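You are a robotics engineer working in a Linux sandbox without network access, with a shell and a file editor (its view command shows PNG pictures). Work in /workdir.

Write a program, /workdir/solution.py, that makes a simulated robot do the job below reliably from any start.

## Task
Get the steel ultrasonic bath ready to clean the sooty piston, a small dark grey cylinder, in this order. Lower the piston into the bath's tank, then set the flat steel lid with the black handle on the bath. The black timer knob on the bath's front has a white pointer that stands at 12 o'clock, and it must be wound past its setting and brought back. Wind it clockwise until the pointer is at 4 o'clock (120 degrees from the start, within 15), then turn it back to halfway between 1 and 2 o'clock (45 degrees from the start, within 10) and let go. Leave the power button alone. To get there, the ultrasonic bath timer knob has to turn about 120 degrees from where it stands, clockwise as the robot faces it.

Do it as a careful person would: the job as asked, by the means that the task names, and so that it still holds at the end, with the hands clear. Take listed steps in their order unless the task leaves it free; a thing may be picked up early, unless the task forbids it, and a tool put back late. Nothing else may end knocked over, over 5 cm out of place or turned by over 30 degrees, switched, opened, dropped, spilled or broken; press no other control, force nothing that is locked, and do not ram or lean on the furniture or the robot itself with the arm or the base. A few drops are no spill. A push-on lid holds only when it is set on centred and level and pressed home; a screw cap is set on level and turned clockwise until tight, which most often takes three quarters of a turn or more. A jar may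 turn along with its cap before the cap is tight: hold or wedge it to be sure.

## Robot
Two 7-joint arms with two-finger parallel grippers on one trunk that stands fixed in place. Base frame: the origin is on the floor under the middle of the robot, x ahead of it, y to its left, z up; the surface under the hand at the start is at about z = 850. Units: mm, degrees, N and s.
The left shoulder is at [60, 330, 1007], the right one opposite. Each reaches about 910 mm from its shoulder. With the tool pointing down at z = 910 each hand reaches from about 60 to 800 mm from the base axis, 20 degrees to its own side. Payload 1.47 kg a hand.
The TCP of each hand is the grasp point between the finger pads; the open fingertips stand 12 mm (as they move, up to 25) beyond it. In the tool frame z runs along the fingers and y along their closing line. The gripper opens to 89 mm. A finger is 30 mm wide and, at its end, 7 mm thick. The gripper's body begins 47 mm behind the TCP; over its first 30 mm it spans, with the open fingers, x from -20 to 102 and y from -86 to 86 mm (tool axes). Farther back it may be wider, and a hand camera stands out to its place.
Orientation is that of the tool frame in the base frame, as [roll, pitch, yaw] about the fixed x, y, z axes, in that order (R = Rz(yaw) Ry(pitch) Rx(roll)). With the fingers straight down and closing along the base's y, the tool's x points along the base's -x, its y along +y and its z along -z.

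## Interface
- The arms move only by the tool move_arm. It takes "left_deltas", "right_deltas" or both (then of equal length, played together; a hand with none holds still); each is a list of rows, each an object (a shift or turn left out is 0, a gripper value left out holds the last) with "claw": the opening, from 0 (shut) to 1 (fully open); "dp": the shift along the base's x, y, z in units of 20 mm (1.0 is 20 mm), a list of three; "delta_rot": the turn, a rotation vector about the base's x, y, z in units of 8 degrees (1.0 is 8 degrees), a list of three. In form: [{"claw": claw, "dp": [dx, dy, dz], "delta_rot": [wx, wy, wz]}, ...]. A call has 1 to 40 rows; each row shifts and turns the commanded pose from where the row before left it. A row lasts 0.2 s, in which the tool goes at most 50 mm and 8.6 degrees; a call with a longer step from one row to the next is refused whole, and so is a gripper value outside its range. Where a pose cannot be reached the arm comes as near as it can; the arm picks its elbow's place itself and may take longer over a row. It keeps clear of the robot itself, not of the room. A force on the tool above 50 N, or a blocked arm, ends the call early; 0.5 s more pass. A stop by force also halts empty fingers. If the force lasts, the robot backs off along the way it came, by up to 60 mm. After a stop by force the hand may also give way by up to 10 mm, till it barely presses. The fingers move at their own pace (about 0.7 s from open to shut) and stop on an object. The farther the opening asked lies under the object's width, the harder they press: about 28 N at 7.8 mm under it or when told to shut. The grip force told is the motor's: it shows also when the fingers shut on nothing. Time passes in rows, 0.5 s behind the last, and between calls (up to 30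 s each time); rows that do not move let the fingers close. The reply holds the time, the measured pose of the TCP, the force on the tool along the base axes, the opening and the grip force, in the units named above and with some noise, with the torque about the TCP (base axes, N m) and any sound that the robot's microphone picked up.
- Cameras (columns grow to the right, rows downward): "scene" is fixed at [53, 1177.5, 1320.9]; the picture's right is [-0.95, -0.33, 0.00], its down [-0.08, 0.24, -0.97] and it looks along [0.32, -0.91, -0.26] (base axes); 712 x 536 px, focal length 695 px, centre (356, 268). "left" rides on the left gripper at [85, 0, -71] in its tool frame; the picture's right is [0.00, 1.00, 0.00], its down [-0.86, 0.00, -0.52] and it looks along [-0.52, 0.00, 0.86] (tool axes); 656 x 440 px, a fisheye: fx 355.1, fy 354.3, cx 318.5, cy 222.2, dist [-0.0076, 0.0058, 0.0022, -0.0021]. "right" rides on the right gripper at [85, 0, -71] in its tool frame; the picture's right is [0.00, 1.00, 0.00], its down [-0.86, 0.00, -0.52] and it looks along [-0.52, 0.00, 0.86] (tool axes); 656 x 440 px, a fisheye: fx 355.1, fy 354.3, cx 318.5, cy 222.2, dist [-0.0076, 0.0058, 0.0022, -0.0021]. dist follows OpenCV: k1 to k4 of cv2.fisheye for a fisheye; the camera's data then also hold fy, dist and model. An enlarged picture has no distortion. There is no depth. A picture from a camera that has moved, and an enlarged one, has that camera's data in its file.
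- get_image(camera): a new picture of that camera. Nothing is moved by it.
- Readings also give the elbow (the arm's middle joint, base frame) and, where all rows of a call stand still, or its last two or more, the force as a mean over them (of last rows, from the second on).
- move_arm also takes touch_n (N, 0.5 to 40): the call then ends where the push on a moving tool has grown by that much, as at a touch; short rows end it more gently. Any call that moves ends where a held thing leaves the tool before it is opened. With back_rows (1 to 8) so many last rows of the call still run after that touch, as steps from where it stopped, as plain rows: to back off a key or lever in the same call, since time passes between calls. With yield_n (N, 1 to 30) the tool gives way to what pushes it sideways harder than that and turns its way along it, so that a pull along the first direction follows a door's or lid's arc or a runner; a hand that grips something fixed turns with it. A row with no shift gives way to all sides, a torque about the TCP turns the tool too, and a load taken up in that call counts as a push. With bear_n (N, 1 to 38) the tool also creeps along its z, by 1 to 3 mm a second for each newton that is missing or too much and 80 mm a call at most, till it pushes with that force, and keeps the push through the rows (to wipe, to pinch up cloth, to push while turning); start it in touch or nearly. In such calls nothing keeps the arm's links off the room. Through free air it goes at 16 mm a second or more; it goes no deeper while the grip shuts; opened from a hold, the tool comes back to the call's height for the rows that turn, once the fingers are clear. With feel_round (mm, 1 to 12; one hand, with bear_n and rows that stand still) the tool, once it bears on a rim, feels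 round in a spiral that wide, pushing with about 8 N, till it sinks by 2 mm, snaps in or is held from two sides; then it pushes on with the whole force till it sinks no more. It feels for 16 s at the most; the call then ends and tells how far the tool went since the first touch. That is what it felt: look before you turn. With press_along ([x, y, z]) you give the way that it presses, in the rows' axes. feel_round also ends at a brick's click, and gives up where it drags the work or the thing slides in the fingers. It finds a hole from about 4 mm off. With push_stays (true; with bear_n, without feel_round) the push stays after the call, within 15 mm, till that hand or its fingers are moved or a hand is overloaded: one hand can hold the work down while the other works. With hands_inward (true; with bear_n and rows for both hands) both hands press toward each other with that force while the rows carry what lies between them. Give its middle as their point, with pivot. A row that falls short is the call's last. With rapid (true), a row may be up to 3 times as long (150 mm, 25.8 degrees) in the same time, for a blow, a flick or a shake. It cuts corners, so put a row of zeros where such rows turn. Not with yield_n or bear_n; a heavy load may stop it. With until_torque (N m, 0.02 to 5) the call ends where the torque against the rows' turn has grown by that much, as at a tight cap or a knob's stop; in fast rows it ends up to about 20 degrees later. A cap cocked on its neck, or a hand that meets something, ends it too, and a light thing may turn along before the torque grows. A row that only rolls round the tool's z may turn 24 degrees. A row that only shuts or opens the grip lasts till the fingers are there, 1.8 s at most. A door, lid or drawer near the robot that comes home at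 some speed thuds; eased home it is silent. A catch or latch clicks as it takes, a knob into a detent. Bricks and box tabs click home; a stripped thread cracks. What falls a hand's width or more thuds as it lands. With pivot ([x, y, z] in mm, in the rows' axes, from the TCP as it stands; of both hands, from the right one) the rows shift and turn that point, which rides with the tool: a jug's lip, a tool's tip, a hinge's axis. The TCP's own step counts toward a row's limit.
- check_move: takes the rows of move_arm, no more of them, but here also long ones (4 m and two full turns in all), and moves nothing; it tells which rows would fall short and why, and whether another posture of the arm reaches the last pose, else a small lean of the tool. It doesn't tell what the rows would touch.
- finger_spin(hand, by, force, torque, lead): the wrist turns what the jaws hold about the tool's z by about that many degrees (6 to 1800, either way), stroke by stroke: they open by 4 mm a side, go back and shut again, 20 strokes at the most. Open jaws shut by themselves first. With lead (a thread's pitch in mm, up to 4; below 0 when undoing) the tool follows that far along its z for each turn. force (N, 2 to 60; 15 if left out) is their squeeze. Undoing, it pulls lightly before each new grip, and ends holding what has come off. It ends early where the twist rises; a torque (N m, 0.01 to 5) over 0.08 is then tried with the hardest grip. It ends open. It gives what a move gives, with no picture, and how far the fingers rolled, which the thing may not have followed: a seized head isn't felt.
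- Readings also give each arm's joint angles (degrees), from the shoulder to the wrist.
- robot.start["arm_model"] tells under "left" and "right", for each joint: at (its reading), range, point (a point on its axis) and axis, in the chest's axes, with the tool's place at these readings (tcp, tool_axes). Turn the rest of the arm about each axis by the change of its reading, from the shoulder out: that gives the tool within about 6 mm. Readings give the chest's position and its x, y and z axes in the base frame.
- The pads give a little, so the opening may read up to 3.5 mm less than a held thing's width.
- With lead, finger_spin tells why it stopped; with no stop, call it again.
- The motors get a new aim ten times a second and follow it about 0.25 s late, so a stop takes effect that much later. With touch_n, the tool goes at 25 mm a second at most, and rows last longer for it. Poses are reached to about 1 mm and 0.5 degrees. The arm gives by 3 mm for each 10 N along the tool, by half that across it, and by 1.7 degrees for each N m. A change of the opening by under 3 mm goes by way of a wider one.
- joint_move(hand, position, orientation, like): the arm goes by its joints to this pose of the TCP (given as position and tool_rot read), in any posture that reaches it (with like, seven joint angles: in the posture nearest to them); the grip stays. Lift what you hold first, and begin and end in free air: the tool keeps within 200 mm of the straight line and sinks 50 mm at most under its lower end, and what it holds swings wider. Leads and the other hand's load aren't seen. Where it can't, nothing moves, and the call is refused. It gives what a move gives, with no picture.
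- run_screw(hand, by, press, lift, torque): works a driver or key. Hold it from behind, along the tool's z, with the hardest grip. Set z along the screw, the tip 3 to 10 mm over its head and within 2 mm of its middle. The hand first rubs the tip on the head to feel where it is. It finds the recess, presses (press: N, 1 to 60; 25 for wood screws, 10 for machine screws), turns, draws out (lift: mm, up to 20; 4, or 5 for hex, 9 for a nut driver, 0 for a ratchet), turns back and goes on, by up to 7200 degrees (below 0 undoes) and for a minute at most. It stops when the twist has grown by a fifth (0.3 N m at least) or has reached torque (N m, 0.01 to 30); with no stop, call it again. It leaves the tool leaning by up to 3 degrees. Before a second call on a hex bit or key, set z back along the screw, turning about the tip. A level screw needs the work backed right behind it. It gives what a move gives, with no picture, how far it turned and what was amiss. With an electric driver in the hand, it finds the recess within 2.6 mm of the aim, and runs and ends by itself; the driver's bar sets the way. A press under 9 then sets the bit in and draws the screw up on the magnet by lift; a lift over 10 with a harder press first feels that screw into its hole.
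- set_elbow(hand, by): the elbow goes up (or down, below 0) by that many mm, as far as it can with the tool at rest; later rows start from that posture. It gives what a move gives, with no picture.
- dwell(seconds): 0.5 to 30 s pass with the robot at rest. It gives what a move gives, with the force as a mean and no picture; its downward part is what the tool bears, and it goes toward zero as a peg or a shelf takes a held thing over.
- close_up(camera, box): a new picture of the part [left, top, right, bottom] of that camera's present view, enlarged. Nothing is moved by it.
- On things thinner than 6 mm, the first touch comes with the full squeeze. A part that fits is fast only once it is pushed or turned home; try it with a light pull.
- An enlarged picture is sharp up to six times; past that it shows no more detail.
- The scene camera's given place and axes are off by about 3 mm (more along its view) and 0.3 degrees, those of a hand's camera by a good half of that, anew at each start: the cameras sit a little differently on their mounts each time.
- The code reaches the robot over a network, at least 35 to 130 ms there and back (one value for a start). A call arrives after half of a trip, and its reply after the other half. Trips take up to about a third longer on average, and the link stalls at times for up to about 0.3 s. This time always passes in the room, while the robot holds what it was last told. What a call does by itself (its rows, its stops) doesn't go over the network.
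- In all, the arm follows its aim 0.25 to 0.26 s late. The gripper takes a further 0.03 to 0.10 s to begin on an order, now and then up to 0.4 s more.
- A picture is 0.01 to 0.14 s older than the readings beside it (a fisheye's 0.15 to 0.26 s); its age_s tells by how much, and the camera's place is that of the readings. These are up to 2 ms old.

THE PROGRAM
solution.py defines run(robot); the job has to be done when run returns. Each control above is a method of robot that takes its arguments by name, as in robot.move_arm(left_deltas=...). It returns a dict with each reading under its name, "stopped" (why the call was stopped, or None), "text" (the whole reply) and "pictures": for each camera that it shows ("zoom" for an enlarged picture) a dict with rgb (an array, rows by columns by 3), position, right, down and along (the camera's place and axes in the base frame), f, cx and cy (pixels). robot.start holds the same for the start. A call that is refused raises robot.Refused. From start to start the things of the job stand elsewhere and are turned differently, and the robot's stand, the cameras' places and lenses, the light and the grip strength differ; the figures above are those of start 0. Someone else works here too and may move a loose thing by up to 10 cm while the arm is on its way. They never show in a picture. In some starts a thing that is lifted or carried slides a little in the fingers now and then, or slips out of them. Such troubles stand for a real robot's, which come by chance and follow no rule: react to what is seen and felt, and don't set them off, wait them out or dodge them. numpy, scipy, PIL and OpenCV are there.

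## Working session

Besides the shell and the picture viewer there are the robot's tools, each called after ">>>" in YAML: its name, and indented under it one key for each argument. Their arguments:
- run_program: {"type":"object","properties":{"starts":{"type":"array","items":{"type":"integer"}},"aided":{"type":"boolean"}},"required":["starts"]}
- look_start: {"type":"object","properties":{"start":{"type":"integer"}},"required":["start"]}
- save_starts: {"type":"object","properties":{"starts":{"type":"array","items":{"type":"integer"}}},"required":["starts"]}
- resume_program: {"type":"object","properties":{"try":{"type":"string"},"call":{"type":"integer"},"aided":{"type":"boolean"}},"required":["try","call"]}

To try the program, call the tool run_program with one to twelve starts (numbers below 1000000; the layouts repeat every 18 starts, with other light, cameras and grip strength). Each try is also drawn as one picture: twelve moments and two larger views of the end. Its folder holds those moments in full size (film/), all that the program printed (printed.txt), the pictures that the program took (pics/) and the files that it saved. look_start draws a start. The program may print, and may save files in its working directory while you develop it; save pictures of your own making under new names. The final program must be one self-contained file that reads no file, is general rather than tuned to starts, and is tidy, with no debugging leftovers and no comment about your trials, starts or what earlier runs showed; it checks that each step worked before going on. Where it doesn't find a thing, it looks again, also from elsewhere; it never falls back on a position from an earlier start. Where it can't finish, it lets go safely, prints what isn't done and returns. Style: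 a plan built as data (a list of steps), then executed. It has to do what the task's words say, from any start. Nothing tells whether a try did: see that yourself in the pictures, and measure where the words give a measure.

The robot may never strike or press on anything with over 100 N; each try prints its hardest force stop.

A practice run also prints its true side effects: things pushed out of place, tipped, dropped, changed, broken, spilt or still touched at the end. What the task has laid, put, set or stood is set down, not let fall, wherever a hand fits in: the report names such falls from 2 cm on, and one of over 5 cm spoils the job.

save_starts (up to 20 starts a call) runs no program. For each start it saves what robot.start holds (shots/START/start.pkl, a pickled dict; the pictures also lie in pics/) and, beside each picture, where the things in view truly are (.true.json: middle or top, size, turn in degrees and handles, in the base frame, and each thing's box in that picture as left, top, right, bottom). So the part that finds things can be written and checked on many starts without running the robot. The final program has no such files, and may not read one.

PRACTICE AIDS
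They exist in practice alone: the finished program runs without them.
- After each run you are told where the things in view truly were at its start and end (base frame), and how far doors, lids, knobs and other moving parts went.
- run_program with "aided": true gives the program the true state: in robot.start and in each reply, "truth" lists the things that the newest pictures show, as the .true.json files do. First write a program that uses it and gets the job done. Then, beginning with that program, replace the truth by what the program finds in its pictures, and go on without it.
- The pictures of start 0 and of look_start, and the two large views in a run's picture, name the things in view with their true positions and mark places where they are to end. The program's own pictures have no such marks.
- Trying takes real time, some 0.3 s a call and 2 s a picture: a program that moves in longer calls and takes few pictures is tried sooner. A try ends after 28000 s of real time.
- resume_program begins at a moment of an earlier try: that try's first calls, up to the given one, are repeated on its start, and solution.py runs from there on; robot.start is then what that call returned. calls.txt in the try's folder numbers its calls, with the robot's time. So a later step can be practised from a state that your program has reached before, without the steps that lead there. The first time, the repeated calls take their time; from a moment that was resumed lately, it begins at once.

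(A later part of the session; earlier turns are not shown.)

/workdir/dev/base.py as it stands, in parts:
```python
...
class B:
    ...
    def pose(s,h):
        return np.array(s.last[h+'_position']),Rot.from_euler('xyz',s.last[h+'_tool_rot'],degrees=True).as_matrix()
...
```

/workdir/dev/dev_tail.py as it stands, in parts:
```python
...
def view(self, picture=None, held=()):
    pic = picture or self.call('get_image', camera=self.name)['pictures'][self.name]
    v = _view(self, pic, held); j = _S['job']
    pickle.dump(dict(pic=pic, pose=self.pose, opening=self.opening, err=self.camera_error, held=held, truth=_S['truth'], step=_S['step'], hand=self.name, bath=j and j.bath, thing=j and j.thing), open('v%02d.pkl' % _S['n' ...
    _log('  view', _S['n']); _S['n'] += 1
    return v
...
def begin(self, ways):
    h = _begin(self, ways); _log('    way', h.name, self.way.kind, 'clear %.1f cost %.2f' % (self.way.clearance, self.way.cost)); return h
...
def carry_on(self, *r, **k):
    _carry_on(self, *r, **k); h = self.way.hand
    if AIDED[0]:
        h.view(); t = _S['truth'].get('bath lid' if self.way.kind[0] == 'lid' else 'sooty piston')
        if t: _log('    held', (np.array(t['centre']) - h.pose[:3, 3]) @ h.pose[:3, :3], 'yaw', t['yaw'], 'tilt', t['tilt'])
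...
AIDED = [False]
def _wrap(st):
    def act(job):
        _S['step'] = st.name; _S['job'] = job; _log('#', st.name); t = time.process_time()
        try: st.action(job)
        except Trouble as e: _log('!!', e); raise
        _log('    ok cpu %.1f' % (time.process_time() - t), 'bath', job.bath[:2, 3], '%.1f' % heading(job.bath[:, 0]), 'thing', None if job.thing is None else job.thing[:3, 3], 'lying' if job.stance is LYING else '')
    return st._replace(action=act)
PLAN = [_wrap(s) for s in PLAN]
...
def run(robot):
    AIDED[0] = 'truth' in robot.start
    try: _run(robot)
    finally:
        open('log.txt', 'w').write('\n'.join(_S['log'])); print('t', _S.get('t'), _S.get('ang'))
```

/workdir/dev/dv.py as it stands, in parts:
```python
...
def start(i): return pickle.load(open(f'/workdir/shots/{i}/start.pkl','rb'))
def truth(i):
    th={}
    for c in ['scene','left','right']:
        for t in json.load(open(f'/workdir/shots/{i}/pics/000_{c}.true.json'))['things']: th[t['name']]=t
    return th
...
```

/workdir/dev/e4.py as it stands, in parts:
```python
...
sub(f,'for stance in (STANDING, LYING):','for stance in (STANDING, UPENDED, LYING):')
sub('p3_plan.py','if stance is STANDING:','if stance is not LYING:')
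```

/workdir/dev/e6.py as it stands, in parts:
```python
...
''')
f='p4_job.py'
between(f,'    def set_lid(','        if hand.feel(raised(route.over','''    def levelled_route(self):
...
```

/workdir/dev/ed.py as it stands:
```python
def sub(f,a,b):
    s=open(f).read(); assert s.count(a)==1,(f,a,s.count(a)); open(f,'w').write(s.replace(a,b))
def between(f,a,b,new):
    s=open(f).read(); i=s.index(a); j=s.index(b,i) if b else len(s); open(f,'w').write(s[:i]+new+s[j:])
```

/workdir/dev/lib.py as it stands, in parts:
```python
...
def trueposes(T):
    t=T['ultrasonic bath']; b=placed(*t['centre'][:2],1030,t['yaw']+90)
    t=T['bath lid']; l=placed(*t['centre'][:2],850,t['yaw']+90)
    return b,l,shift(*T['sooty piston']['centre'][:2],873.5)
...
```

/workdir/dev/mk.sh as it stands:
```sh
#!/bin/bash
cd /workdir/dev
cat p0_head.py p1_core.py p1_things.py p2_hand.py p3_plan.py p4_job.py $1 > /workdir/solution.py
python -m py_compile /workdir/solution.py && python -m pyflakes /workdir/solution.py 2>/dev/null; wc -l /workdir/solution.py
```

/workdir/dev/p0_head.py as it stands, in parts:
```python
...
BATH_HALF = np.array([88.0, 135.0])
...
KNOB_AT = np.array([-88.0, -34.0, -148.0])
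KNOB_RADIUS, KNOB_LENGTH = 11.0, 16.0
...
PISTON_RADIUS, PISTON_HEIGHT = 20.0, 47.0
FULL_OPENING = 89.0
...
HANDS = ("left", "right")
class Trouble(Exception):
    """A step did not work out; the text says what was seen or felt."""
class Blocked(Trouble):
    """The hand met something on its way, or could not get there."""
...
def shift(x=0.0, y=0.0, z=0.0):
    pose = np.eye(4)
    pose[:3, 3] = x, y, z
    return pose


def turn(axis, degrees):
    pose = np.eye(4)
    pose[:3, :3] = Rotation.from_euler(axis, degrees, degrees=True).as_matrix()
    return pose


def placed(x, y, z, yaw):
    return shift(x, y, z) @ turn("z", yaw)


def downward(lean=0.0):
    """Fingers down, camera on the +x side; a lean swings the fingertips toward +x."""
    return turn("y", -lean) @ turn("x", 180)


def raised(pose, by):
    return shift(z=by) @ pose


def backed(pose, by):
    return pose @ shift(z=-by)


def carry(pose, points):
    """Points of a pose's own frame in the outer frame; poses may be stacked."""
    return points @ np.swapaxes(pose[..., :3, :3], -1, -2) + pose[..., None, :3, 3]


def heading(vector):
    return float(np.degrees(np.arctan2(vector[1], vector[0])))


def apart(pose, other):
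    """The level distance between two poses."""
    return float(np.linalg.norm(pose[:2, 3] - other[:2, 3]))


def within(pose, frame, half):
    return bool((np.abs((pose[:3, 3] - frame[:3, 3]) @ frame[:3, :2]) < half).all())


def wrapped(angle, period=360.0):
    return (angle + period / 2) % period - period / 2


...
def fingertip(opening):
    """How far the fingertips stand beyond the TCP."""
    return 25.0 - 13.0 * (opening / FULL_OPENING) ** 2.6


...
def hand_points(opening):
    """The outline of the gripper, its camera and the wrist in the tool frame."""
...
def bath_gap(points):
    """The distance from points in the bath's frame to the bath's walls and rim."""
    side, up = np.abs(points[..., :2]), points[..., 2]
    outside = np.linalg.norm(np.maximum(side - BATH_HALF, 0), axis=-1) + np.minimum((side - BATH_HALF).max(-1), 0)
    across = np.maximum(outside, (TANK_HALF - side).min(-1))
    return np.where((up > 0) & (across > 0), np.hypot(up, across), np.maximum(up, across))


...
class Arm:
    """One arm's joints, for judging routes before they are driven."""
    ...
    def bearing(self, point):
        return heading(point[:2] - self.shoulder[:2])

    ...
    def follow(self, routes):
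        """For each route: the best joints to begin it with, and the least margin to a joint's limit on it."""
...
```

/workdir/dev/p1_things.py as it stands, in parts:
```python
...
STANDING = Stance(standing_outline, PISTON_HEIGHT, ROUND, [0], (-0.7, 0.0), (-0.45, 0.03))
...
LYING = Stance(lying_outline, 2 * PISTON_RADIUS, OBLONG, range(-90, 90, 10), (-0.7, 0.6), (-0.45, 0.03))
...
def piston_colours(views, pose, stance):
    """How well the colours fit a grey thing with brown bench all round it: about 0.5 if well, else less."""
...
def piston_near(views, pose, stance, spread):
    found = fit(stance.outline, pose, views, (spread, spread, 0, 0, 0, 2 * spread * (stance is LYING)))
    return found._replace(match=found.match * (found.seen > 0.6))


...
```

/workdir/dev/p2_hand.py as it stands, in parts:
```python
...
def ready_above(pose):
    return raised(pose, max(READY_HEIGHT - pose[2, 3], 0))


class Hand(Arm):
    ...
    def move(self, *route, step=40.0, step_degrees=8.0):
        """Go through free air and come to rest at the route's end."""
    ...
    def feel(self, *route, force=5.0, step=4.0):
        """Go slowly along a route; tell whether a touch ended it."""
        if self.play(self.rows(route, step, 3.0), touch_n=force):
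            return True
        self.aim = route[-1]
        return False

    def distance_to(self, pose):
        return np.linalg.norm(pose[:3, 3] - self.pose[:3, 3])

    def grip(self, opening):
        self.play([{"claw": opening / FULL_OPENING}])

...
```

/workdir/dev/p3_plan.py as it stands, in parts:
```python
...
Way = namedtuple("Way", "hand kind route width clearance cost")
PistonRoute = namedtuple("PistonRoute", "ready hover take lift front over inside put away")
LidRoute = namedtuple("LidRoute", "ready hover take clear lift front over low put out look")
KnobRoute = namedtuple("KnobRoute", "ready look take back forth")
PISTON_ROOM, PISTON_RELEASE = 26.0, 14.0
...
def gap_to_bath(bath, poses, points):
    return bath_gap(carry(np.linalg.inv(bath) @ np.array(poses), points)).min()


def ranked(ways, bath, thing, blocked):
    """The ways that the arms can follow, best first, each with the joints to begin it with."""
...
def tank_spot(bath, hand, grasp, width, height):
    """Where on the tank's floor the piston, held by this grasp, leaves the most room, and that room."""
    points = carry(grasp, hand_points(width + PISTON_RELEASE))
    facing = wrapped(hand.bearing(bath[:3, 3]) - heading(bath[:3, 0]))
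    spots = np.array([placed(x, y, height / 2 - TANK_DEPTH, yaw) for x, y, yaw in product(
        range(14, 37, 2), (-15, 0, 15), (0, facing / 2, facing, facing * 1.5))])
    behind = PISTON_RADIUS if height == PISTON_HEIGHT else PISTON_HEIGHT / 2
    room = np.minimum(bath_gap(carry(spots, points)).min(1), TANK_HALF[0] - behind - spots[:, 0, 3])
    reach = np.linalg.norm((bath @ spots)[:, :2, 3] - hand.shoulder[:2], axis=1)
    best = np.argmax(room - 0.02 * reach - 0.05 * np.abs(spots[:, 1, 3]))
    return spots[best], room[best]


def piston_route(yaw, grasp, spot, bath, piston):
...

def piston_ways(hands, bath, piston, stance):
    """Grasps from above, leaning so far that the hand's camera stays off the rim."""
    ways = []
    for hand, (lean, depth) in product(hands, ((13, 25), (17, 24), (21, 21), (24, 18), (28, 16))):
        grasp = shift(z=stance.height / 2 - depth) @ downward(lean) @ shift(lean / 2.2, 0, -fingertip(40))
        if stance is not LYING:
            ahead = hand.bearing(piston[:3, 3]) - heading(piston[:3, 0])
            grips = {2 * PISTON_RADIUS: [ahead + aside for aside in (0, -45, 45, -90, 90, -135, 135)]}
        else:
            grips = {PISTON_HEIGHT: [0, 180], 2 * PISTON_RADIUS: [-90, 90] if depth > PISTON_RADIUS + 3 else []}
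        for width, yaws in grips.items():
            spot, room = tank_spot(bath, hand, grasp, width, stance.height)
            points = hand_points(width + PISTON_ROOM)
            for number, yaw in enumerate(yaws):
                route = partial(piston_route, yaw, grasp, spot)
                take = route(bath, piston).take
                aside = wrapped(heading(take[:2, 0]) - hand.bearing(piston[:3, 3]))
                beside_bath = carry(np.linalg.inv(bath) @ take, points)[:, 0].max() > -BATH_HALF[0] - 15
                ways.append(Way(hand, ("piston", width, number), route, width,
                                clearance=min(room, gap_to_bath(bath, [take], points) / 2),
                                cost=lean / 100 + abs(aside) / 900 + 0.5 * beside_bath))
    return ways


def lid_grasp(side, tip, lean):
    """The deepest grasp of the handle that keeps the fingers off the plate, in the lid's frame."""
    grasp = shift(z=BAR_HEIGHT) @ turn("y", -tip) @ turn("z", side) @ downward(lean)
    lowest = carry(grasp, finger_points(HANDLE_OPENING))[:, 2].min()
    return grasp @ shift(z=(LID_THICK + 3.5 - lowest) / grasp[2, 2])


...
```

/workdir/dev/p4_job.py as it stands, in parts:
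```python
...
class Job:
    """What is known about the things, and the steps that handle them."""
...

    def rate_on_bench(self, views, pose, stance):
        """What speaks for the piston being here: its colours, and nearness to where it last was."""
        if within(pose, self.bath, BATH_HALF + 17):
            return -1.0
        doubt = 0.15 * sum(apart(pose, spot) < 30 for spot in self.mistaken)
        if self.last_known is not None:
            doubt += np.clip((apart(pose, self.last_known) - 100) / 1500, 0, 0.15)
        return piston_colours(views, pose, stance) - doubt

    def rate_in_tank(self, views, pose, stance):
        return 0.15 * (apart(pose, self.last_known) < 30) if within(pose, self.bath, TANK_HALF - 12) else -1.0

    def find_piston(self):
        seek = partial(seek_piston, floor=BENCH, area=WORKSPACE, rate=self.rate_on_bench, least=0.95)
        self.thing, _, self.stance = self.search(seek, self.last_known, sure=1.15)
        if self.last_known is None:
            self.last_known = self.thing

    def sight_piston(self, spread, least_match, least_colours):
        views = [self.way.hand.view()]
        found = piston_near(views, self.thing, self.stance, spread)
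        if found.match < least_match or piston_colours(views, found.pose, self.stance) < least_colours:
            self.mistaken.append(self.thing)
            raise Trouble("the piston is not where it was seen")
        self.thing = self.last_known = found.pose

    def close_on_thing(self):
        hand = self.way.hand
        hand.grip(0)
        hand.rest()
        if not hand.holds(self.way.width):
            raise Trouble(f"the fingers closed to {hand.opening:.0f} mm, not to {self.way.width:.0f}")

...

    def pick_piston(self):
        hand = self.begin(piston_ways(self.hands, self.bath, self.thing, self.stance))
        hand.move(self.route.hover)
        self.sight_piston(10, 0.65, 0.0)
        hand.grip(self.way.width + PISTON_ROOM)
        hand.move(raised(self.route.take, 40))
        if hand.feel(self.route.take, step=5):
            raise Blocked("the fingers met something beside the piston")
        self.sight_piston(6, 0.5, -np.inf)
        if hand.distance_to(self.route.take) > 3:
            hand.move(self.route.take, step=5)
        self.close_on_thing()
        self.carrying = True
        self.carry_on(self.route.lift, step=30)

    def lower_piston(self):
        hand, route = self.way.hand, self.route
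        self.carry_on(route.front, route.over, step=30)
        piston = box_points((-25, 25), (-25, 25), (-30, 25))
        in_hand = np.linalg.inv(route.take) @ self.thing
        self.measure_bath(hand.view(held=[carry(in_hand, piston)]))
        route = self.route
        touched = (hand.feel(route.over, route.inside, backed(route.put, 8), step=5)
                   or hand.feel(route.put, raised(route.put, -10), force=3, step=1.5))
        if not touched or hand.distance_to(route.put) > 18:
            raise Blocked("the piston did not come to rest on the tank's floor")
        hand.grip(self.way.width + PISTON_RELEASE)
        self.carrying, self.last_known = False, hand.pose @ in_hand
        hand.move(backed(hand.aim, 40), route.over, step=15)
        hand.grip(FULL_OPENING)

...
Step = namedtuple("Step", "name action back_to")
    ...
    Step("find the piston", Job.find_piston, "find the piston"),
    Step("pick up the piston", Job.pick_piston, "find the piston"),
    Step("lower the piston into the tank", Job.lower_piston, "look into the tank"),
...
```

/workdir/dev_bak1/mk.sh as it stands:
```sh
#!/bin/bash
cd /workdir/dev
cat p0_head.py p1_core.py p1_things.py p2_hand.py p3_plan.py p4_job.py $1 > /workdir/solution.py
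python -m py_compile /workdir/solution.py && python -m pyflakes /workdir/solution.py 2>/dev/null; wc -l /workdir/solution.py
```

```bash
cd /workdir/dev; cat > e7.py <<'E'
from ed import *
f='p0_head.py'
sub(f,'''    """The distance from points in the bath's frame to the bath's walls and rim."""''','''    """The distance from points in the bath's frame to the bath's walls, rim and knob."""''')
sub(f,'''    return np.where((up > 0) & (across > 0), np.hypot(up, across), np.maximum(up, across))''','''    to_knob = np.linalg.norm(points - KNOB_AT + (KNOB_LENGTH / 2, 0, 0), axis=-1) - KNOB_RADIUS - 3
    return np.minimum(np.where((up > 0) & (across > 0), np.hypot(up, across), np.maximum(up, across)), to_knob)''')
f='p3_plan.py'
sub(f,'''LidRoute = named''','''DrawingRoute = namedtuple("DrawingRoute", "ready hover take lift front put away")
LidRoute = named''')
between(f,'def piston_ways(','def lid_grasp','''def piston_grips(hand, piston, stance):
    """For each width that the piston offers, the hand's headings in the piston's frame."""
    if stance is LYING:
        return {PISTON_HEIGHT: [0, 180], 2 * PISTON_RADIUS: [-90, 90]}
    ahead = hand.bearing(piston[:3, 3]) - heading(piston[:3, 0])
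    return {2 * PISTON_RADIUS: [ahead + aside for aside in (0, -45, 45, -90, 90, -135, 135)]}


def piston_ways(hands, bath, piston, stance):
    """Grasps from above, leaning so far that the hand's camera stays off the rim."""
    ways = []
    for hand, (lean, depth) in product(hands, ((13, 25), (17, 24), (21, 21), (24, 18), (28, 16))):
        grasp = shift(z=stance.height / 2 - depth) @ downward(lean) @ shift(lean / 2.2, 0, -fingertip(40))
        for width, yaws in piston_grips(hand, piston, stance).items():
            if stance is LYING and width < PISTON_HEIGHT and depth <= PISTON_RADIUS + 3:
                continue
            spot, room = tank_spot(bath, hand, grasp, width, stance.height)
            points = hand_points(width + PISTON_ROOM)
            for number, yaw in enumerate(yaws):
                route = partial(piston_route, yaw, grasp, spot)
                take = route(bath, piston).take
                aside = wrapped(heading(take[:2, 0]) - hand.bearing(piston[:3, 3]))
                beside_bath = carry(np.linalg.inv(bath) @ take, points)[:, 0].max() > -BATH_HALF[0] - 15
                ways.append(Way(hand, ("piston", width, number), route, width,
                                clearance=min(room, gap_to_bath(bath, [take], points) / 2),
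                                cost=lean / 100 + abs(aside) / 900 + 0.5 * beside_bath))
    return ways


def drawing_route(grasp, bath, piston):
    take, (_, across, height) = piston @ grasp, (np.linalg.inv(bath) @ piston)[:3, 3]
    spot = bath @ shift(-BATH_HALF[0] - 115, np.clip(across, -60, 0), height)
    put = shift(*(spot - piston)[:3, 3]) @ take
    return DrawingRoute(ready_above(take), raised(take, 75), take, raised(take, 8), raised(put, 8), put, ready_above(put))


def drawing_ways(hands, bath, piston, stance):
    """Grasps that lean far enough to draw the piston from the bath's wall into the open."""
    ways = []
    for hand, lean in product(hands, (0, 15, 25, 35, 45)):
        for width, yaws in piston_grips(hand, piston, stance).items():
            for number, yaw in enumerate(yaws):
                route = partial(drawing_route, turn("z", yaw) @ downward(lean) @ shift(z=6 - fingertip(width)))
                poses = route(bath, piston)
                gap = gap_to_bath(bath, [poses.take, poses.hover], hand_points(width + PISTON_ROOM))
                ways.append(Way(hand, ("drawing", width, number), route, width, gap / 1.5, lean / 200))
    return ways


''')
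f='p4_job.py'
between(f,'    def rate_on_bench(','    def rate_in_tank','''    def rate_on_bench(self, views, pose, stance):
        """What speaks for the piston being here: its colours, and nearness to where it last was."""
        if within(pose, self.bath, BATH_HALF + 14):
            return -1.0
        near = 0.0 if self.last_known is None else np.clip(1.5 - apart(pose, self.last_known) / 200, 0, 1)
        return piston_colours(views, pose, stance) + 0.15 * (near - sum(apart(pose, spot) < 30 for spot in self.mistaken))

''')
between(f,'    def sight_piston(','    def close_on_thing','''    def sight_piston(self, spread, least, by_colour):
        views = [self.way.hand.view()]
        found = piston_near(views, self.thing, self.stance, spread)
        if found.match + by_colour * min(piston_colours(views, found.pose, self.stance), 0.45) < least:
            self.mistaken.append(self.thing)
            raise Trouble("the piston is not where it was seen")
        self.thing = self.last_known = found.pose

''')
between(f,'    def pick_piston(','    def lower_piston','''    def take_piston(self, ways):
        hand = self.begin(ways(self.hands, self.bath, self.thing, self.stance))
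        hand.move(self.route.hover)
        self.sight_piston(10, 0.95, by_colour=True)
        hand.grip(self.way.width + PISTON_ROOM)
        hand.move(raised(self.route.take, 40))
        if hand.feel(self.route.take, step=5):
            raise Blocked("the fingers met something beside the piston")
        self.sight_piston(6, 0.45, by_colour=False)
        if hand.distance_to(self.route.take) > 3:
            hand.move(self.route.take, step=5)
        self.close_on_thing()
        self.carrying = True
        self.carry_on(self.route.lift, step=30)

    def free_piston(self):
        """Where the bath leaves no grasp that also fits into the tank, draw the piston into the open."""
        if not within(self.thing, self.bath, BATH_HALF + 100) or ranked(
                piston_ways(self.hands, self.bath, self.thing, self.stance), self.bath, self.thing, self.blocked):
            return
        self.take_piston(drawing_ways)
        hand, route = self.way.hand, self.route
        hand.feel(route.front, step=5)
        hand.feel(raised(hand.aim, -20), force=3, step=1.5)
        hand.grip(self.way.width + PISTON_ROOM)
        self.carrying, self.last_known = False, hand.pose @ np.linalg.inv(route.take) @ self.thing
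        hand.move(ready_above(hand.aim))
        hand.grip(FULL_OPENING)
        self.views = []
        self.find_piston()

''')
sub(f,'''    Step("pick up the piston", Job.pick_piston, "find the piston"),''','''    Step("get the piston clear of the bath", Job.free_piston, "find the piston"),
    Step("pick up the piston", partial(Job.take_piston, ways=piston_ways), "find the piston"),''')
f='dev_tail.py'
sub(f,'''    AIDED[0] = 'truth' in robot.start
''','''    AIDED[0] = 'truth' in robot.start
    if not all(c in robot.start.get('pictures', {}) for c in HANDS) or 'arm_model' not in robot.start:
        print('resumed', sorted(robot.start))
        pics = {c: robot.get_image(camera=c) for c in HANDS}
        st = dict(robot.start); st.update(pics['right']); st['pictures'] = {c: pics[c]['pictures'][c] for c in HANDS}
        robot.start = st
''')
E
python e7.py; cat > t25.py <<'E'
import os; os.environ['PARTS']='p0_head p1_core p1_things p2_hand p3_plan p4_job'; os.environ['OMP_NUM_THREADS']='1'
from lib import *
from multiprocessing import Pool
def one(a):
    i,d,y,st,yaw=a; s=start(i); hands=[Arm(s,n) for n in HANDS]
    for h,n in zip(hands,HANDS): h.name=n
    b,l,p=trueposes(truth(i)); st={'S':STANDING,'L':LYING}[st]
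    P=b@placed(-88-d,y,st.height/2-180,yaw)
    r=ranked(piston_ways(hands,b,P,st),b,P,Counter())
    if r: return 'D%-3.0f'%(r[0][0].clearance)
    r=ranked(drawing_ways(hands,b,P,st),b,P,Counter())
    return 'd%-3.0f'%(r[0][0].clearance*1.5) if r else '--  '
with Pool(2) as Pl:
  for i in (17,1):
    for d in (22,32,47,70,115):
        jobs=[(i,d,y,st,yaw) for y in (-100,30) for st,yaw in (('S',0),('L',0),('L',25),('L',50),('L',90),('L',135))]
        print(i,d,' '.join(Pl.map(one,jobs,1)),flush=True)
E
time python t25.py; grep -n "" /workdir/runs/011_start17/calls.txt | sed -n 18,34p | cut -c1-150
```

```text
17 22 d7   d7   --   --   d9   --   --   d5   --   --   d7   --  
17 32 d16  d12  --   --   d15  --   d10  d10  d3   --   d13  --  
17 47 d25  d22  d18  d11  d23  d9   d19  d20  d11  d11  d22  d9  
17 70 D5   D2   D2   D2   d38  D2   D3   D2   D2   D2   d38  D4  
17 115 D5   D2   D2   D2   D2   D2   D5   D2   D2   D2   D2   D2  
1 22 d6   d7   --   --   d9   --   d7   d5   --   --   d7   --  
1 32 d13  d12  d3   --   d15  --   d13  d10  d3   --   d13  --  
1 47 d25  d22  d18  d11  d23  d9   d21  d20  d11  d12  d22  d9  
1 70 D7   D2   D2   D2   d17  D6   D3   D2   D2   D2   d17  D4  
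1 115 D14  D9   D9   D9   D9   D9   D14  D9   D9   D9   D9   D9  
18:18 35.6 s move_arm
19:19 36.8 s move_arm
20:20 39.3 s move_arm
21:21 39.4 s get_image
22:22 41.2 s move_arm
23:23 42.8 s dwell
24:24 43.6 s move_arm
25:25 44.3 s move_arm
26:26 46.0 s joint_move
27:27 47.1 s dwell
28:28 47.1 s get_image
29:29 49.2 s joint_move
30:30 50.3 s dwell
31:31 50.4 s get_image
32:32 53.0 s joint_move
33:33 54.0 s dwell
34:34 54.1 s get_image
real	1m0.479s
user	1m48.063s
sys	0m7.466s
```

```bash
cd /workdir/dev; python - <<'E'
from ed import *
sub('p3_plan.py',"behind = PISTON_RADIUS if height == PISTON_HEIGHT else PISTON_HEIGHT / 2","behind = PISTON_RADIUS if PISTON_HEIGHT in (width, height) else PISTON_HEIGHT / 2")
E
cat > t26.py <<'E'
import os; os.environ['PARTS']='p0_head p1_core p1_things p2_hand p3_plan p4_job'; os.environ['OMP_NUM_THREADS']='1'
from lib import *
for i in (17,5):
  s=start(i); hands=[Arm(s,n) for n in HANDS]
  for h,n in zip(hands,HANDS): h.name=n
  b,l,p=trueposes(truth(i)); print(b[:2,3])
  for hand in hands:
    for lean,depth in ((13, 25), (17, 24), (21, 21), (24, 18), (28, 16),(21,24),(24,22),(28,20),(32,16)):
        out=[]
        for H,w in ((47,40),(40,47),(40,40)):
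            grasp = shift(z=H / 2 - depth) @ downward(lean) @ shift(lean / 2.2, 0, -fingertip(40))
            spot,room=tank_spot(b,hand,grasp,w,H)
            r=piston_route(0,grasp,spot,b,p)
            q,m=hand.follow([[r.front,r.over,r.inside,r.put]])
            out.append('room %4.1f x %2.0f yaw %3.0f margin %5.1f |'%(room,spot[0,3],heading(spot[:,0]),m[0]))
        print(hand.name[0],lean,depth,*out)
E
python t26.py
```

```text
[749. -40.]
l 13 25 room 13.6 x 26 yaw   0 margin -59.5 | room  9.9 x 30 yaw   0 margin -60.9 | room  8.8 x 26 yaw   0 margin -57.6 |
l 17 24 room 10.3 x 28 yaw   0 margin -53.5 | room  8.7 x 30 yaw   0 margin -58.0 | room  8.5 x 28 yaw   0 margin -58.0 |
l 21 21 room  7.0 x 30 yaw   0 margin -33.6 | room  5.8 x 32 yaw   0 margin -49.3 | room  4.5 x 32 yaw   0 margin -49.3 |
l 24 18 room  4.7 x 32 yaw   0 margin -54.8 | room  3.2 x 34 yaw   0 margin -57.0 | room  2.5 x 34 yaw   0 margin -57.0 |
l 28 16 room  1.5 x 34 yaw   0 margin  -9.9 | room  0.2 x 36 yaw   0 margin -52.2 | room -0.0 x 36 yaw   0 margin -52.2 |
l 21 24 room  6.0 x 30 yaw   0 margin -50.2 | room  5.2 x 32 yaw   0 margin -44.9 | room  4.5 x 32 yaw   0 margin -44.9 |
l 24 22 room  3.7 x 32 yaw   0 margin -57.4 | room  2.5 x 34 yaw   0 margin -68.9 | room  2.5 x 34 yaw   0 margin -68.9 |
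l 28 20 room -0.0 x 36 yaw   0 margin -10.9 | room -0.8 x 36 yaw   0 margin -63.4 | room -0.8 x 36 yaw   0 margin -63.4 |
l 32 16 room -2.6 x 36 yaw   0 margin   9.7 | room -4.8 x 22 yaw -42 margin  33.2 | room -3.9 x 22 yaw -42 margin  33.2 |
r 13 25 room 13.6 x 26 yaw   0 margin -23.3 | room  9.9 x 30 yaw   0 margin -24.8 | room  8.8 x 26 yaw   0 margin -24.8 |
r 17 24 room 10.3 x 28 yaw   0 margin -83.5 | room  8.7 x 30 yaw   0 margin -85.5 | room  8.5 x 28 yaw   0 margin -70.9 |
r 21 21 room  7.0 x 30 yaw   0 margin  16.2 | room  5.8 x 32 yaw   0 margin  16.1 | room  4.5 x 32 yaw   0 margin  16.1 |
r 24 18 room  4.7 x 32 yaw   0 margin  25.2 | room  3.2 x 34 yaw   0 margin  25.1 | room  2.5 x 34 yaw   0 margin  25.1 |
r 28 16 room  1.5 x 34 yaw   0 margin  33.8 | room  0.2 x 36 yaw   0 margin  33.7 | room -0.0 x 36 yaw   0 margin  33.7 |
r 21 24 room  6.0 x 30 yaw   0 margin  17.2 | room  5.2 x 32 yaw   0 margin  17.0 | room  4.5 x 32 yaw   0 margin  17.0 |
r 24 22 room  3.7 x 32 yaw   0 margin  26.0 | room  2.5 x 34 yaw   0 margin  25.8 | room  2.5 x 34 yaw   0 margin  25.8 |
r 28 20 room -0.0 x 36 yaw   0 margin  33.3 | room -0.8 x 36 yaw   0 margin  34.3 | room -0.8 x 36 yaw   0 margin  34.3 |
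r 32 16 room -2.6 x 36 yaw   0 margin  40.6 | room -5.7 x 36 yaw   0 margin  41.3 | room -5.8 x 26 yaw  34 margin  48.9 |
[700. 310.]
l 13 25 room 13.6 x 26 yaw   0 margin  58.7 | room  9.9 x 30 yaw   0 margin  58.2 | room  8.8 x 26 yaw   0 margin  59.6 |
l 17 24 room 10.3 x 28 yaw   0 margin  65.0 | room  8.7 x 30 yaw   0 margin  65.2 | room  8.5 x 28 yaw   0 margin  65.8 |
l 21 21 room  7.0 x 30 yaw   0 margin  65.1 | room  5.8 x 32 yaw   0 margin  64.6 | room  4.5 x 32 yaw   0 margin  64.6 |
l 24 18 room  4.7 x 32 yaw   0 margin  62.4 | room  3.2 x 34 yaw   0 margin  61.9 | room  2.5 x 34 yaw   0 margin  61.9 |
l 28 16 room  1.5 x 34 yaw   0 margin  58.6 | room  0.2 x 36 yaw   0 margin  58.0 | room -0.0 x 36 yaw   0 margin  58.0 |
l 21 24 room  6.0 x 30 yaw   0 margin  64.7 | room  5.2 x 32 yaw   0 margin  64.1 | room  4.5 x 32 yaw   0 margin  64.1 |
l 24 22 room  3.7 x 32 yaw   0 margin  61.8 | room  2.5 x 34 yaw   0 margin  61.2 | room  2.5 x 34 yaw   0 margin  61.2 |
l 28 20 room -0.0 x 36 yaw   0 margin  57.9 | room -0.8 x 36 yaw   0 margin  57.4 | room -0.8 x 36 yaw   0 margin  57.4 |
l 32 16 room -2.6 x 36 yaw   0 margin  54.5 | room -5.7 x 36 yaw   0 margin  54.0 | room -5.7 x 36 yaw   0 margin  54.0 |
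r 13 25 room 13.6 x 26 yaw   0 margin -195.4 | room  9.9 x 30 yaw   0 margin -194.9 | room  8.8 x 26 yaw   0 margin -194.9 |
r 17 24 room 10.3 x 28 yaw   0 margin -184.3 | room  8.7 x 30 yaw   0 margin -183.1 | room  8.5 x 28 yaw   0 margin -183.1 |
r 21 21 room  7.0 x 30 yaw   0 margin -173.2 | room  5.8 x 32 yaw   0 margin -172.1 | room  4.5 x 32 yaw   0 margin -172.1 |
r 24 18 room  4.7 x 32 yaw   0 margin -165.3 | room  3.2 x 34 yaw   0 margin -164.1 | room  2.5 x 34 yaw   0 margin -164.1 |
r 28 16 room  1.5 x 34 yaw   0 margin -154.0 | room  0.2 x 36 yaw   0 margin -152.9 | room -0.0 x 36 yaw   0 margin -152.9 |
r 21 24 room  6.0 x 30 yaw   0 margin -172.2 | room  5.2 x 32 yaw   0 margin -171.1 | room  4.5 x 32 yaw   0 margin -171.1 |
r 24 22 room  3.7 x 32 yaw   0 margin -163.9 | room  2.5 x 34 yaw   0 margin -162.8 | room  2.5 x 34 yaw   0 margin -162.8 |
r 28 20 room -0.0 x 36 yaw   0 margin -152.7 | room -0.8 x 36 yaw   0 margin -151.6 | room -0.8 x 36 yaw   0 margin -151.6 |
r 32 16 room -2.6 x 36 yaw   0 margin -142.3 | room -5.3 x 20 yaw  45 margin -86.1 | room -3.3 x 22 yaw  45 margin -87.6 |
```

```bash
cd /workdir/dev; python - <<'E'
from ed import *
sub('p3_plan.py',"((13, 25), (17, 24), (21, 21), (24, 18), (28, 16))","((13, 25), (17, 24), (21, 21), (21, 24), (24, 18))")
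E
./mk.sh dev_tail.py
```

```text
1358 /workdir/solution.py
```

>>> resume_program:
  try: "011_start17"
  call: 25
  aided: true

```text
start 17: the program ran to its end; ended at 298 s after 139 calls; force stops 0; side effects: none; picture: runs/012_start17/film.png
truly, at the start (base frame, mm): sooty piston middle [417.0, -189.0, 873.0], turned -8.0 degrees; bath lid middle [479.0, 204.0, 866.0], turned -121.0 degrees; ultrasonic bath middle [749.0, -40.0, 940.0], turned -90.0 degrees; ultrasonic bath timer knob middle [653.0, -74.0, 882.0], turned to 0.0 degrees (shut 0.0, open 270.0)
truly, at the end (base frame, mm): bath lid middle [749.0, -42.0, 1046.0], turned -90.0 degrees; ultrasonic bath middle [749.0, -41.0, 940.0], turned -90.0 degrees; ultrasonic bath timer knob middle [653.0, -74.0, 882.0], turned to 43.1 degrees (shut 0.0, open 270.0); degreaser bottle trigger middle [739.0, -191.0, 1030.0], turned to -0.0 degrees (shut 0.0, open 20.0); ultrasonic bath power button middle [659.0, -135.0, 876.0], slid to -0.0 (shut 0.0, open 2.0); new spark plug middle [610.0, -230.0, 894.0], turned -90.0 degrees; spark plug stand middle [610.0, -230.0, 861.0], turned -90.0 degrees; degreaser bottle middle [750.0, -220.0, 962.0], turned -70.0 degrees; sponge middle [450.0, -700.0, 866.0]; brass jet block middle [450.0, -380.0, 858.0], turned -90.0 degrees; new air filter middle [600.0, -400.0, 877.0], turned -86.0 degrees
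truly, parts that move: ultrasonic bath timer knob turns from 0 (shut) to 270 (open) degrees: 0 at the start, 0 to 118.6 on the way, 43.1 at the end; vice jaw slides from 0 (shut) to 80 (open) mm: 0 at the start, 0 to 0 on the way, 0 at the end; vice screw bar turns from 0 (shut) to 200 (open) degrees: 0 at the start, 0 to 0 on the way, 0 at the end; degreaser bottle trigger turns from 0 (shut) to 20 (open) degrees: -0 at the start, -0 to -0 on the way, -0 at the end; ultrasonic bath power button slides from 0 (shut) to 2 (open) mm: -0 at the start, -0 to -0 on the way, -0 at the end; bottom third small-parts cabinet drawer slides from 0 (shut) to 125 (open) mm: 0 at the start, 0 to 0 on the way, 0 at the end; bottom second small-parts cabinet drawer slides from 0 (shut) to 125 (open) mm: 0 at the start, 0 to 0 on the way, 0 at the end; bottom right small-parts cabinet drawer slides from 0 (shut) to 125 (open) mm: 0 at the start, 0 to 0 on the way, 0 at the end
resumed ['arm_model', 'chest axes', 'chest position', 'left_contact_force', 'left_elbow', 'left_grip_width', 'left_gripper_force', 'left_joint angles', 'left_mean force', 'left_moment', 'left_position', 'left_tool_rot', 'pictures', "right joints allow a turn about the tool's z of", 'right_contact_force', 'right_elbow', 'right_grip_width', 'right_gripper_force', 'right_joint angles', 'right_mean force', 'right_moment', 'right_position', 'right_tool_rot', 'stopped', 'text', 'time', 'truth']
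Could not pick up the lid: the lid is not under the fingers.
Could not set the lid on the bath: it slipped out of the left hand.
Could not see the lid square on the bath: the lid is off by 406 mm and 31 degrees.
Done: the piston is in the tank, the lid is on and the timer is set.
t 297.6 [0, 120, 120, 45]
```

```bash
cd /workdir/dev; cut -c1-170 /workdir/runs/012_start17/log.txt | grep -v "  check" | sed -e 's/ q \[[^]]*\]//' | sed -n '/get the piston clear/,/face the timer/p' | head -170
```

```text
# get the piston clear of the bath
    ok cpu 0.0 bath [749.7 -40.6] -0.1 thing [539.7 -26.9 870. ] lying
# pick up the piston
    62.5 l joint 0  [ 360.4  269.3 1150.4] F [-0.2  0.2 -0.5] w 88.7  
    65.7 l move_ 13  [ 170.7  631.2 1151.3] F [ 0.4 -0.3 -1. ] w 88.7  
    68.9 r joint 0  [ 540.3  -26.7 1140.8] F [ 0.5 -0.3  0.5] w 88.8  
    way right ('piston', 47.0, 1) clear 5.8 cost 0.27
    71.6 r move_ 7  [539.8 -26.  968.4] F [-0.4 -0.2  0.4] w 88.8  
  view 3
    fit lying [538.2 -25.4 870. ] yaw -93.5 tilt 0.0 m 0.76 s 1.00
    72.7 r move_ 1  [540.6 -26.1 969. ] F [ 0.9 -0.4 -0.3] w 72.9  
    73.8 r move_ 3  [538.7 -23.7 931.2] F [-0.3  0.1  0.3] w 72.9  
    76.0 r move_ 8 5.0 [539.1 -23.1 893.2] F [ 0.6 -0.2  0.2] w 72.9  
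  view 4
    fit lying [538.5 -25.6 870. ] yaw -93.8 tilt 0.0 m 0.72 s 1.00
    77.8 r move_ 1  [539.1 -23.3 893.3] F [-0.4 -0.9  0.9] w 46.7  
    78.8 r dwell 0  [539.1 -23.3 893.3] F [ 0.8  0.2 -0.9] w 46.7  
    81.2 r move_ 9  [ 537.   -22.9 1103.5] F [-0.5  0.4 -0.7] w 46.7  
  view 5
    held [-11.4   0.2  20.8] yaw 87.0 tilt 90
    ok cpu 1.4 bath [749.7 -40.6] -0.1 thing [538.5 -25.6 870. ] lying
# lower the piston into the tank
    85.4 r move_ 18  [ 732.2  -38.7 1102.5] F [-0.4 -0.3 -0.5] w 46.7  
  view 6
    held [-11.8   0.2  20.4] yaw 1.0 tilt 90
  view 7
    fit bath [ 750.   -40.7 1030. ] yaw -0.0 tilt 0.0 m 0.96 s 0.69
    92.6 r move_ 32 5.0 [776.9 -39.6 961.5] F [ 0.4  0.5 -0.2] w 46.7  
    95.2 r move_ 13 3 [780.9 -39.1 953.6] F [-0.1  1.   1.4] w 46.7 stopped in row 10 (right hand): the force on the tool changed by as much as w
    96.1 r move_ 1  [780.9 -39.2 953.5] F [-0.1  0.5  0.1] w 61.2  
    99.2 r move_ 13  [ 736.2  -41.1 1103. ] F [ 0.1 -0.2  0.1] w 61.2  
   100.2 r move_ 1  [ 736.2  -41.1 1103. ] F [ 0.  -0.4 -1.1] w 89.1  
    ok cpu 0.2 bath [750.  -40.7] -0.0 thing [538.5 -25.6 870. ] lying
# look into the tank
  view 8
   102.0 r move_ 6  [ 600.3  -42.3 1138.8] F [-0.5 -0.6  0.3] w 89.1  
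    fit bath [ 750.2  -40.9 1030. ] yaw -0.0 tilt 0.0 m 0.97 s 0.73
    ok cpu 0.1 bath [750.2 -40.9] -0.0 thing [538.5 -25.6 870. ] lying
# see the piston in the tank
    fit lying [787.2 -40.3 930. ] yaw 2.6 tilt 0.0 m 0.77 s 1.00
    fit lying [776.5 -40.8 930. ] yaw 0.5 tilt 0.0 m 0.86 s 1.00
    fit lying [758.  -40.9 930. ] yaw -0.0 tilt 0.0 m 0.49 s 1.00
    ok cpu 0.7 bath [750.2 -40.9] -0.0 thing [538.5 -25.6 870. ] lying
# find the lid
    ok cpu 3.3 bath [750.2 -40.9] -0.0 thing [478.3 203.  850. ] lying
# pick up the lid
   109.5 r joint 0  [ 359.8 -270.3 1150.7] F [-0.4  0.2 -0.2] w 89.1  
   112.7 r move_ 13  [ 170.8 -631.2 1151.2] F [0.  0.1 0.3] w 89.1  
   115.0 l joint 0  [ 449.6  279.1 1140.7] F [-0.6 -0.2  0.2] w 88.7  
    way left ('lid', 0, 90) clear 190.1 cost 0.47
   117.0 l move_ 7  [451.8 278.5 977.1] F [ 0.  -0.4  0.4] w 88.7  
  view 9
    fit lid [479.3 201.9 850. ] yaw -30.6 tilt 0.0 m 0.91 s 0.85
    fit lid [467.9 182.5 850. ] yaw -30.7 tilt 0.0 m 0.55 s 1.00
    fit lid [473.8 191.4 849.2] yaw -30.2 tilt 2.5 m 0.68 s 1.00
    fit lid [477.7 198.5 849.8] yaw -30.5 tilt 0.7 m 0.81 s 0.91
    fit lid [ 838.3  -21.4 1030. ] yaw 33.9 tilt 0.0 m 0.81 s 0.30
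    fit lid [ 822.6   19.7 1030. ] yaw 41.5 tilt 0.0 m 0.79 s 0.26
   121.3 l move_ 1  [452.1 278.8 975.9] F [-0.5  0.1  0.7] w 23.5  
   122.7 l move_ 4  [458.7 227.  921.2] F [ 0.8 -0.1  0.3] w 23.5  
   125.4 l move_ 11 5.0 [473.5 209.  889.4] F [0.2 0.6 0.7] w 23.5  
  view 10
!! the lid is not under the fingers
   126.6 l dwell 0  [473.5 209.3 889.6] F [-0.6  0.8  0.3] w 23.5  
   127.5 l move_ 1  [473.5 209.4 890.1] F [-0.2 -0.6  1.8] w 35.8  
   130.9 l move_ 14  [ 424.7  272.5 1141.3] F [ 0.6 -0.8  0. ] w 35.8  
   132.0 l move_ 1  [ 424.7  272.4 1141.1] F [ 0.6 -0.1  0.1] w 88.4  
# find the lid
   133.8 l joint 0  [ 421.3  220.7 1220.5] F [-0.1 -0.6  0.5] w 88.4  
   134.8 l dwell 0  [ 421.2  220.8 1220.4] F [ 0.  -0.3 -0.1] w 88.4  
  view 11
    ok cpu 3.6 bath [750.2 -40.9] -0.0 thing [532. 261. 850.] lying
# pick up the lid
   143.1 l joint 0  [ 473.9  297.2 1139.6] F [0.2 0.3 0.3] w 88.4  
    way left ('lid', 0, -90) clear 189.0 cost 0.47
   144.9 l move_ 6  [470.9 295.8 986.1] F [ 0.1 -0.3 -0.2] w 88.4  
  view 12
    fit lid [531.9 262.3 850. ] yaw -29.9 tilt 0.0 m 0.91 s 0.93
    fit lid [559.4 312.2 852.3] yaw -29.6 tilt 1.3 m 0.45 s 0.81
   149.9 l move_ 1  [471.  295.9 986.3] F [ 0.3  0.  -0.5] w 24.7  
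   151.2 l move_ 4  [510.1 286.1 924.5] F [-0.1  0.5 -0.3] w 24.7  
   154.0 l move_ 11 5.0 [526.8 269.8 889.7] F [-0.8  0.4  0.8] w 24.7  
  view 13
    fit lid [533.  263.4 850.4] yaw -29.8 tilt 0.0 m 0.89 s 0.50
   155.3 l move_ 1  [526.9 269.8 889.7] F [-0.1 -0.4  0.2] w 8.0  
   156.3 l dwell 0  [526.9 269.8 889.7] F [-0.2 -0.3  0.3] w 8.0  
   157.8 l move_ 5  [526.  269.  914.4] F [ 0.   0.2 -2.9] w 8.0  
  view 14
    held [-1.4  5.1 25.8] yaw -119.0 tilt 0
    ok cpu 5.8 bath [750.2 -40.9] -0.0 thing [531.9 262.3 850. ] lying
# set the lid on the bath
   160.4 l move_ 22  [ 525.6  267.  1095.4] F [ 0.3 -2.1  0.1] w 0.1 stopped in row 10 (left hand): the held thing left the tool; t
!! it slipped out of the left hand
   161.5 l dwell 0  [ 525.8  269.1 1094.9] F [-0.6 -0.1 -0.5] w 0.1  
   162.4 l move_ 1  [ 525.8  269.  1094.8] F [-0.5  0.3 -0.4] w 19.9  
   164.0 l move_ 5  [ 508.9  287.6 1139.2] F [-0.3  0.1  0. ] w 19.9  
   165.1 l move_ 1  [ 508.9  287.6 1139.1] F [-0.5 -0.8 -0.2] w 88.7  
# see the lid square on the bath
  view 15
    fit lid [536.5 253.  850. ] yaw -31.0 tilt 0.0 m 0.94 s 0.93
    fit lid [572.2 312.6 850. ] yaw -30.9 tilt 0.0 m 0.50 s 0.87
    fit lid [571.8 311.9 849.3] yaw -30.8 tilt 1.2 m 0.50 s 0.87
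    fit lid [571.5 311.6 848.9] yaw -30.6 tilt 1.6 m 0.51 s 0.87
    fit lid [ 739.6  -37.7 1030. ] yaw 0.4 tilt 0.0 m 0.50 s 0.72
!! the lid is off by 406 mm and 31 degrees
   169.9 l dwell 0  [ 508.9  287.6 1139.1] F [0.  0.5 0.3] w 88.7  
   170.6 l move_ 1  [ 508.9  287.6 1139.1] F [ 0.6  0.1 -0.4] w 88.7  
   171.4 l move_ 1  [ 508.9  287.6 1139.1] F [ 0.2  0.6 -0.9] w 88.7  
# find the lid
   174.5 l joint 0  [ 477.7  262.3 1220.4] F [-0.3  0.8  0.3] w 88.7  
   175.6 l dwell 0  [ 477.7  262.3 1220.1] F [-0.3  0.4  0.3] w 88.7  
  view 16
    ok cpu 4.0 bath [750.2 -40.9] -0.0 thing [537.1 250.6 850. ] lying
# pick up the lid
   184.9 l joint 0  [ 479.5  288.2 1140.1] F [-0.4  1.   0.2] w 88.7  
    way left ('lid', 0, -90) clear 178.1 cost 0.47
   186.8 l move_ 6  [479.8 285.1 986.1] F [ 0.5  0.7 -0.8] w 88.7  
  view 17
    fit lid [537.5 252.5 850. ] yaw -31.2 tilt 0.0 m 0.92 s 0.93
    fit lid [526.2 233.6 850. ] yaw -31.2 tilt 0.0 m 0.63 s 0.76
    fit lid [527.3 235.7 850.6] yaw -31.3 tilt 0.8 m 0.61 s 0.78
    fit lid [528.3 244.1 856.6] yaw -29.3 tilt 3.4 m 0.75 s 0.80
    fit lid [562.8 296.  851.4] yaw -30.6 tilt 1.1 m 0.45 s 0.81
   192.3 l move_ 1  [480.  285.1 986.3] F [-0.8  0.2  0.8] w 23.6  
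   193.7 l move_ 4  [517.  277.7 922.3] F [-0.2  0.  -0.4] w 23.6  
   196.4 l move_ 11 5.0 [532.  260.6 890.6] F [-0.8  0.3  0.3] w 23.6  
  view 18
    fit lid [538.6 253.7 850.2] yaw -31.0 tilt 0.0 m 0.88 s 0.50
   197.5 l move_ 1  [532.  260.6 890.6] F [ 0.7 -0.1  0.1] w 7.9  
   198.5 l dwell 0  [532.  260.6 890.6] F [ 0.2 -0.7  0.4] w 7.9  
   200.1 l move_ 5  [530.1 259.8 914.3] F [-0.1  0.1 -2.6] w 7.9  
  view 19
    held [-1.9  5.6 26.5] yaw -120.0 tilt 0
    ok cpu 6.8 bath [750.2 -40.9] -0.0 thing [537.5 252.5 850. ] lying
# set the lid on the bath
   204.9 l move_ 21  [ 531.3  -10.9 1097.1] F [ 0.2  0.9 -1.8] w 7.9  
  view 20
    held [-1.6  5.  26.7] yaw -89.0 tilt 0
  view 21
    fit in hand [ 531.3  -10.  1095.8] yaw -95.7 tilt 146.1 m 0.94 s 0.31
   208.1 l move_ 12  [ 740.9  -12.6 1098.5] F [ 0.3 -0.1 -2.9] w 7.9  
  view 22
    held [-1.1  5.2 26. ] yaw -91.0 tilt 3
   209.9 l move_ 6 4 [ 741.1  -12.2 1076.8] F [ 0.9  0.9 -2.3] w 7.9  
   211.9 l move_ 7 3 [ 740.9  -37.8 1077.2] F [ 0.1 -0.2 -1.5] w 7.9  
   214.2 l move_ 12 5.0 [ 740.1  -38.2 1070. ] F [ 0.6 -0.6  0.2] w 7.9 stopped in row 9 (left hand): the force on the tool changed by as 
   215.1 l move_ 1  [ 740.1  -38.1 1069.9] F [-0.1 -1.  -0.7] w 24.2  
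   216.7 l move_ 5  [ 719.7  -29.8 1103.3] F [-0.2 -0.3 -0.3] w 24.2  
   218.8 l move_ 8  [ 628.5  -59.3 1189.1] F [ 0.4  0.6 -0.2] w 24.2  
   220.0 l move_ 1  [ 628.4  -59.5 1189.3] F [-0.7  0.2  0. ] w 88.9  
    ok cpu 0.2 bath [750.2 -40.9] -0.0 thing [537.5 252.5 850. ] lying
# see the lid square on the bath
  view 23
    fit lid [818.9 -80.5 852.7] yaw 0.5 tilt 5.1 m 0.46 s 1.00
    fit lid [822.2 -81.6 846.2] yaw 0.4 tilt 7.1 m 0.46 s 1.00
    fit lid [816.7 132.6 852.2] yaw -0.6 tilt 3.0 m 0.46 s 1.00
    fit lid [815.5 133.4 854. ] yaw -0.9 tilt 3.6 m 0.46 s 1.00
    fit lid [ 750.3  -42.7 1030. ] yaw 0.2 tilt 0.0 m 0.92 s 1.00
    fit lid [ 748.7  -97.6 1030. ] yaw 0.4 tilt 0.0 m 0.46 s 0.83
    ok cpu 2.7 bath [750.2 -40.9] -0.0 thing [537.5 252.5 850. ] lying
# face the timer knob
```

```bash
cd /workdir/dev; cat > dev_wall.py <<'E'

# dev: first set the piston down by the bath's wall, to practise the drawing step
def _wall_route(grasp, bath, piston):
    take = piston @ grasp
    spot = bath @ placed(-BATH_HALF[0] - 30, 25, piston[2, 3] - bath[2, 3], 0)
    put = spot @ downward(35) @ shift(z=6 - fingertip(40))
    return DrawingRoute(ready_above(take), raised(take, 75), take, raised(take, 110), raised(put, 110), put, ready_above(put))
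def _wall_ways(hands, bath, piston, stance):
    return [Way(h, ('wall', 0), partial(_wall_route, turn('z', h.bearing(piston[:3, 3]) - heading(piston[:, 0])) @ downward(35) @ shift(z=6 - fingertip(40))), 40, 10, 0) for h in hands]
def _to_wall(job):
    job.take_piston(_wall_ways); h, r = job.way.hand, job.route
    h.move(r.front); h.move(raised(r.put, 10)); h.feel(raised(r.put, -5), force=3, step=1.5); h.grip(60); job.carrying = False
    h.move(backed(h.aim, 50)); h.move(r.away); h.grip(89); job.views = []; job.last_known = shift(*h.pose[:2, 3], 850); job.find_piston()
PLAN.insert(2, _wrap(Step('to the wall', _to_wall, 'find the piston')))
PLAN[:] = PLAN[:[s.name for s in PLAN].index('find the lid')]
E
./mk.sh "dev_tail.py dev_wall.py"
```

```text
1373 /workdir/solution.py
```

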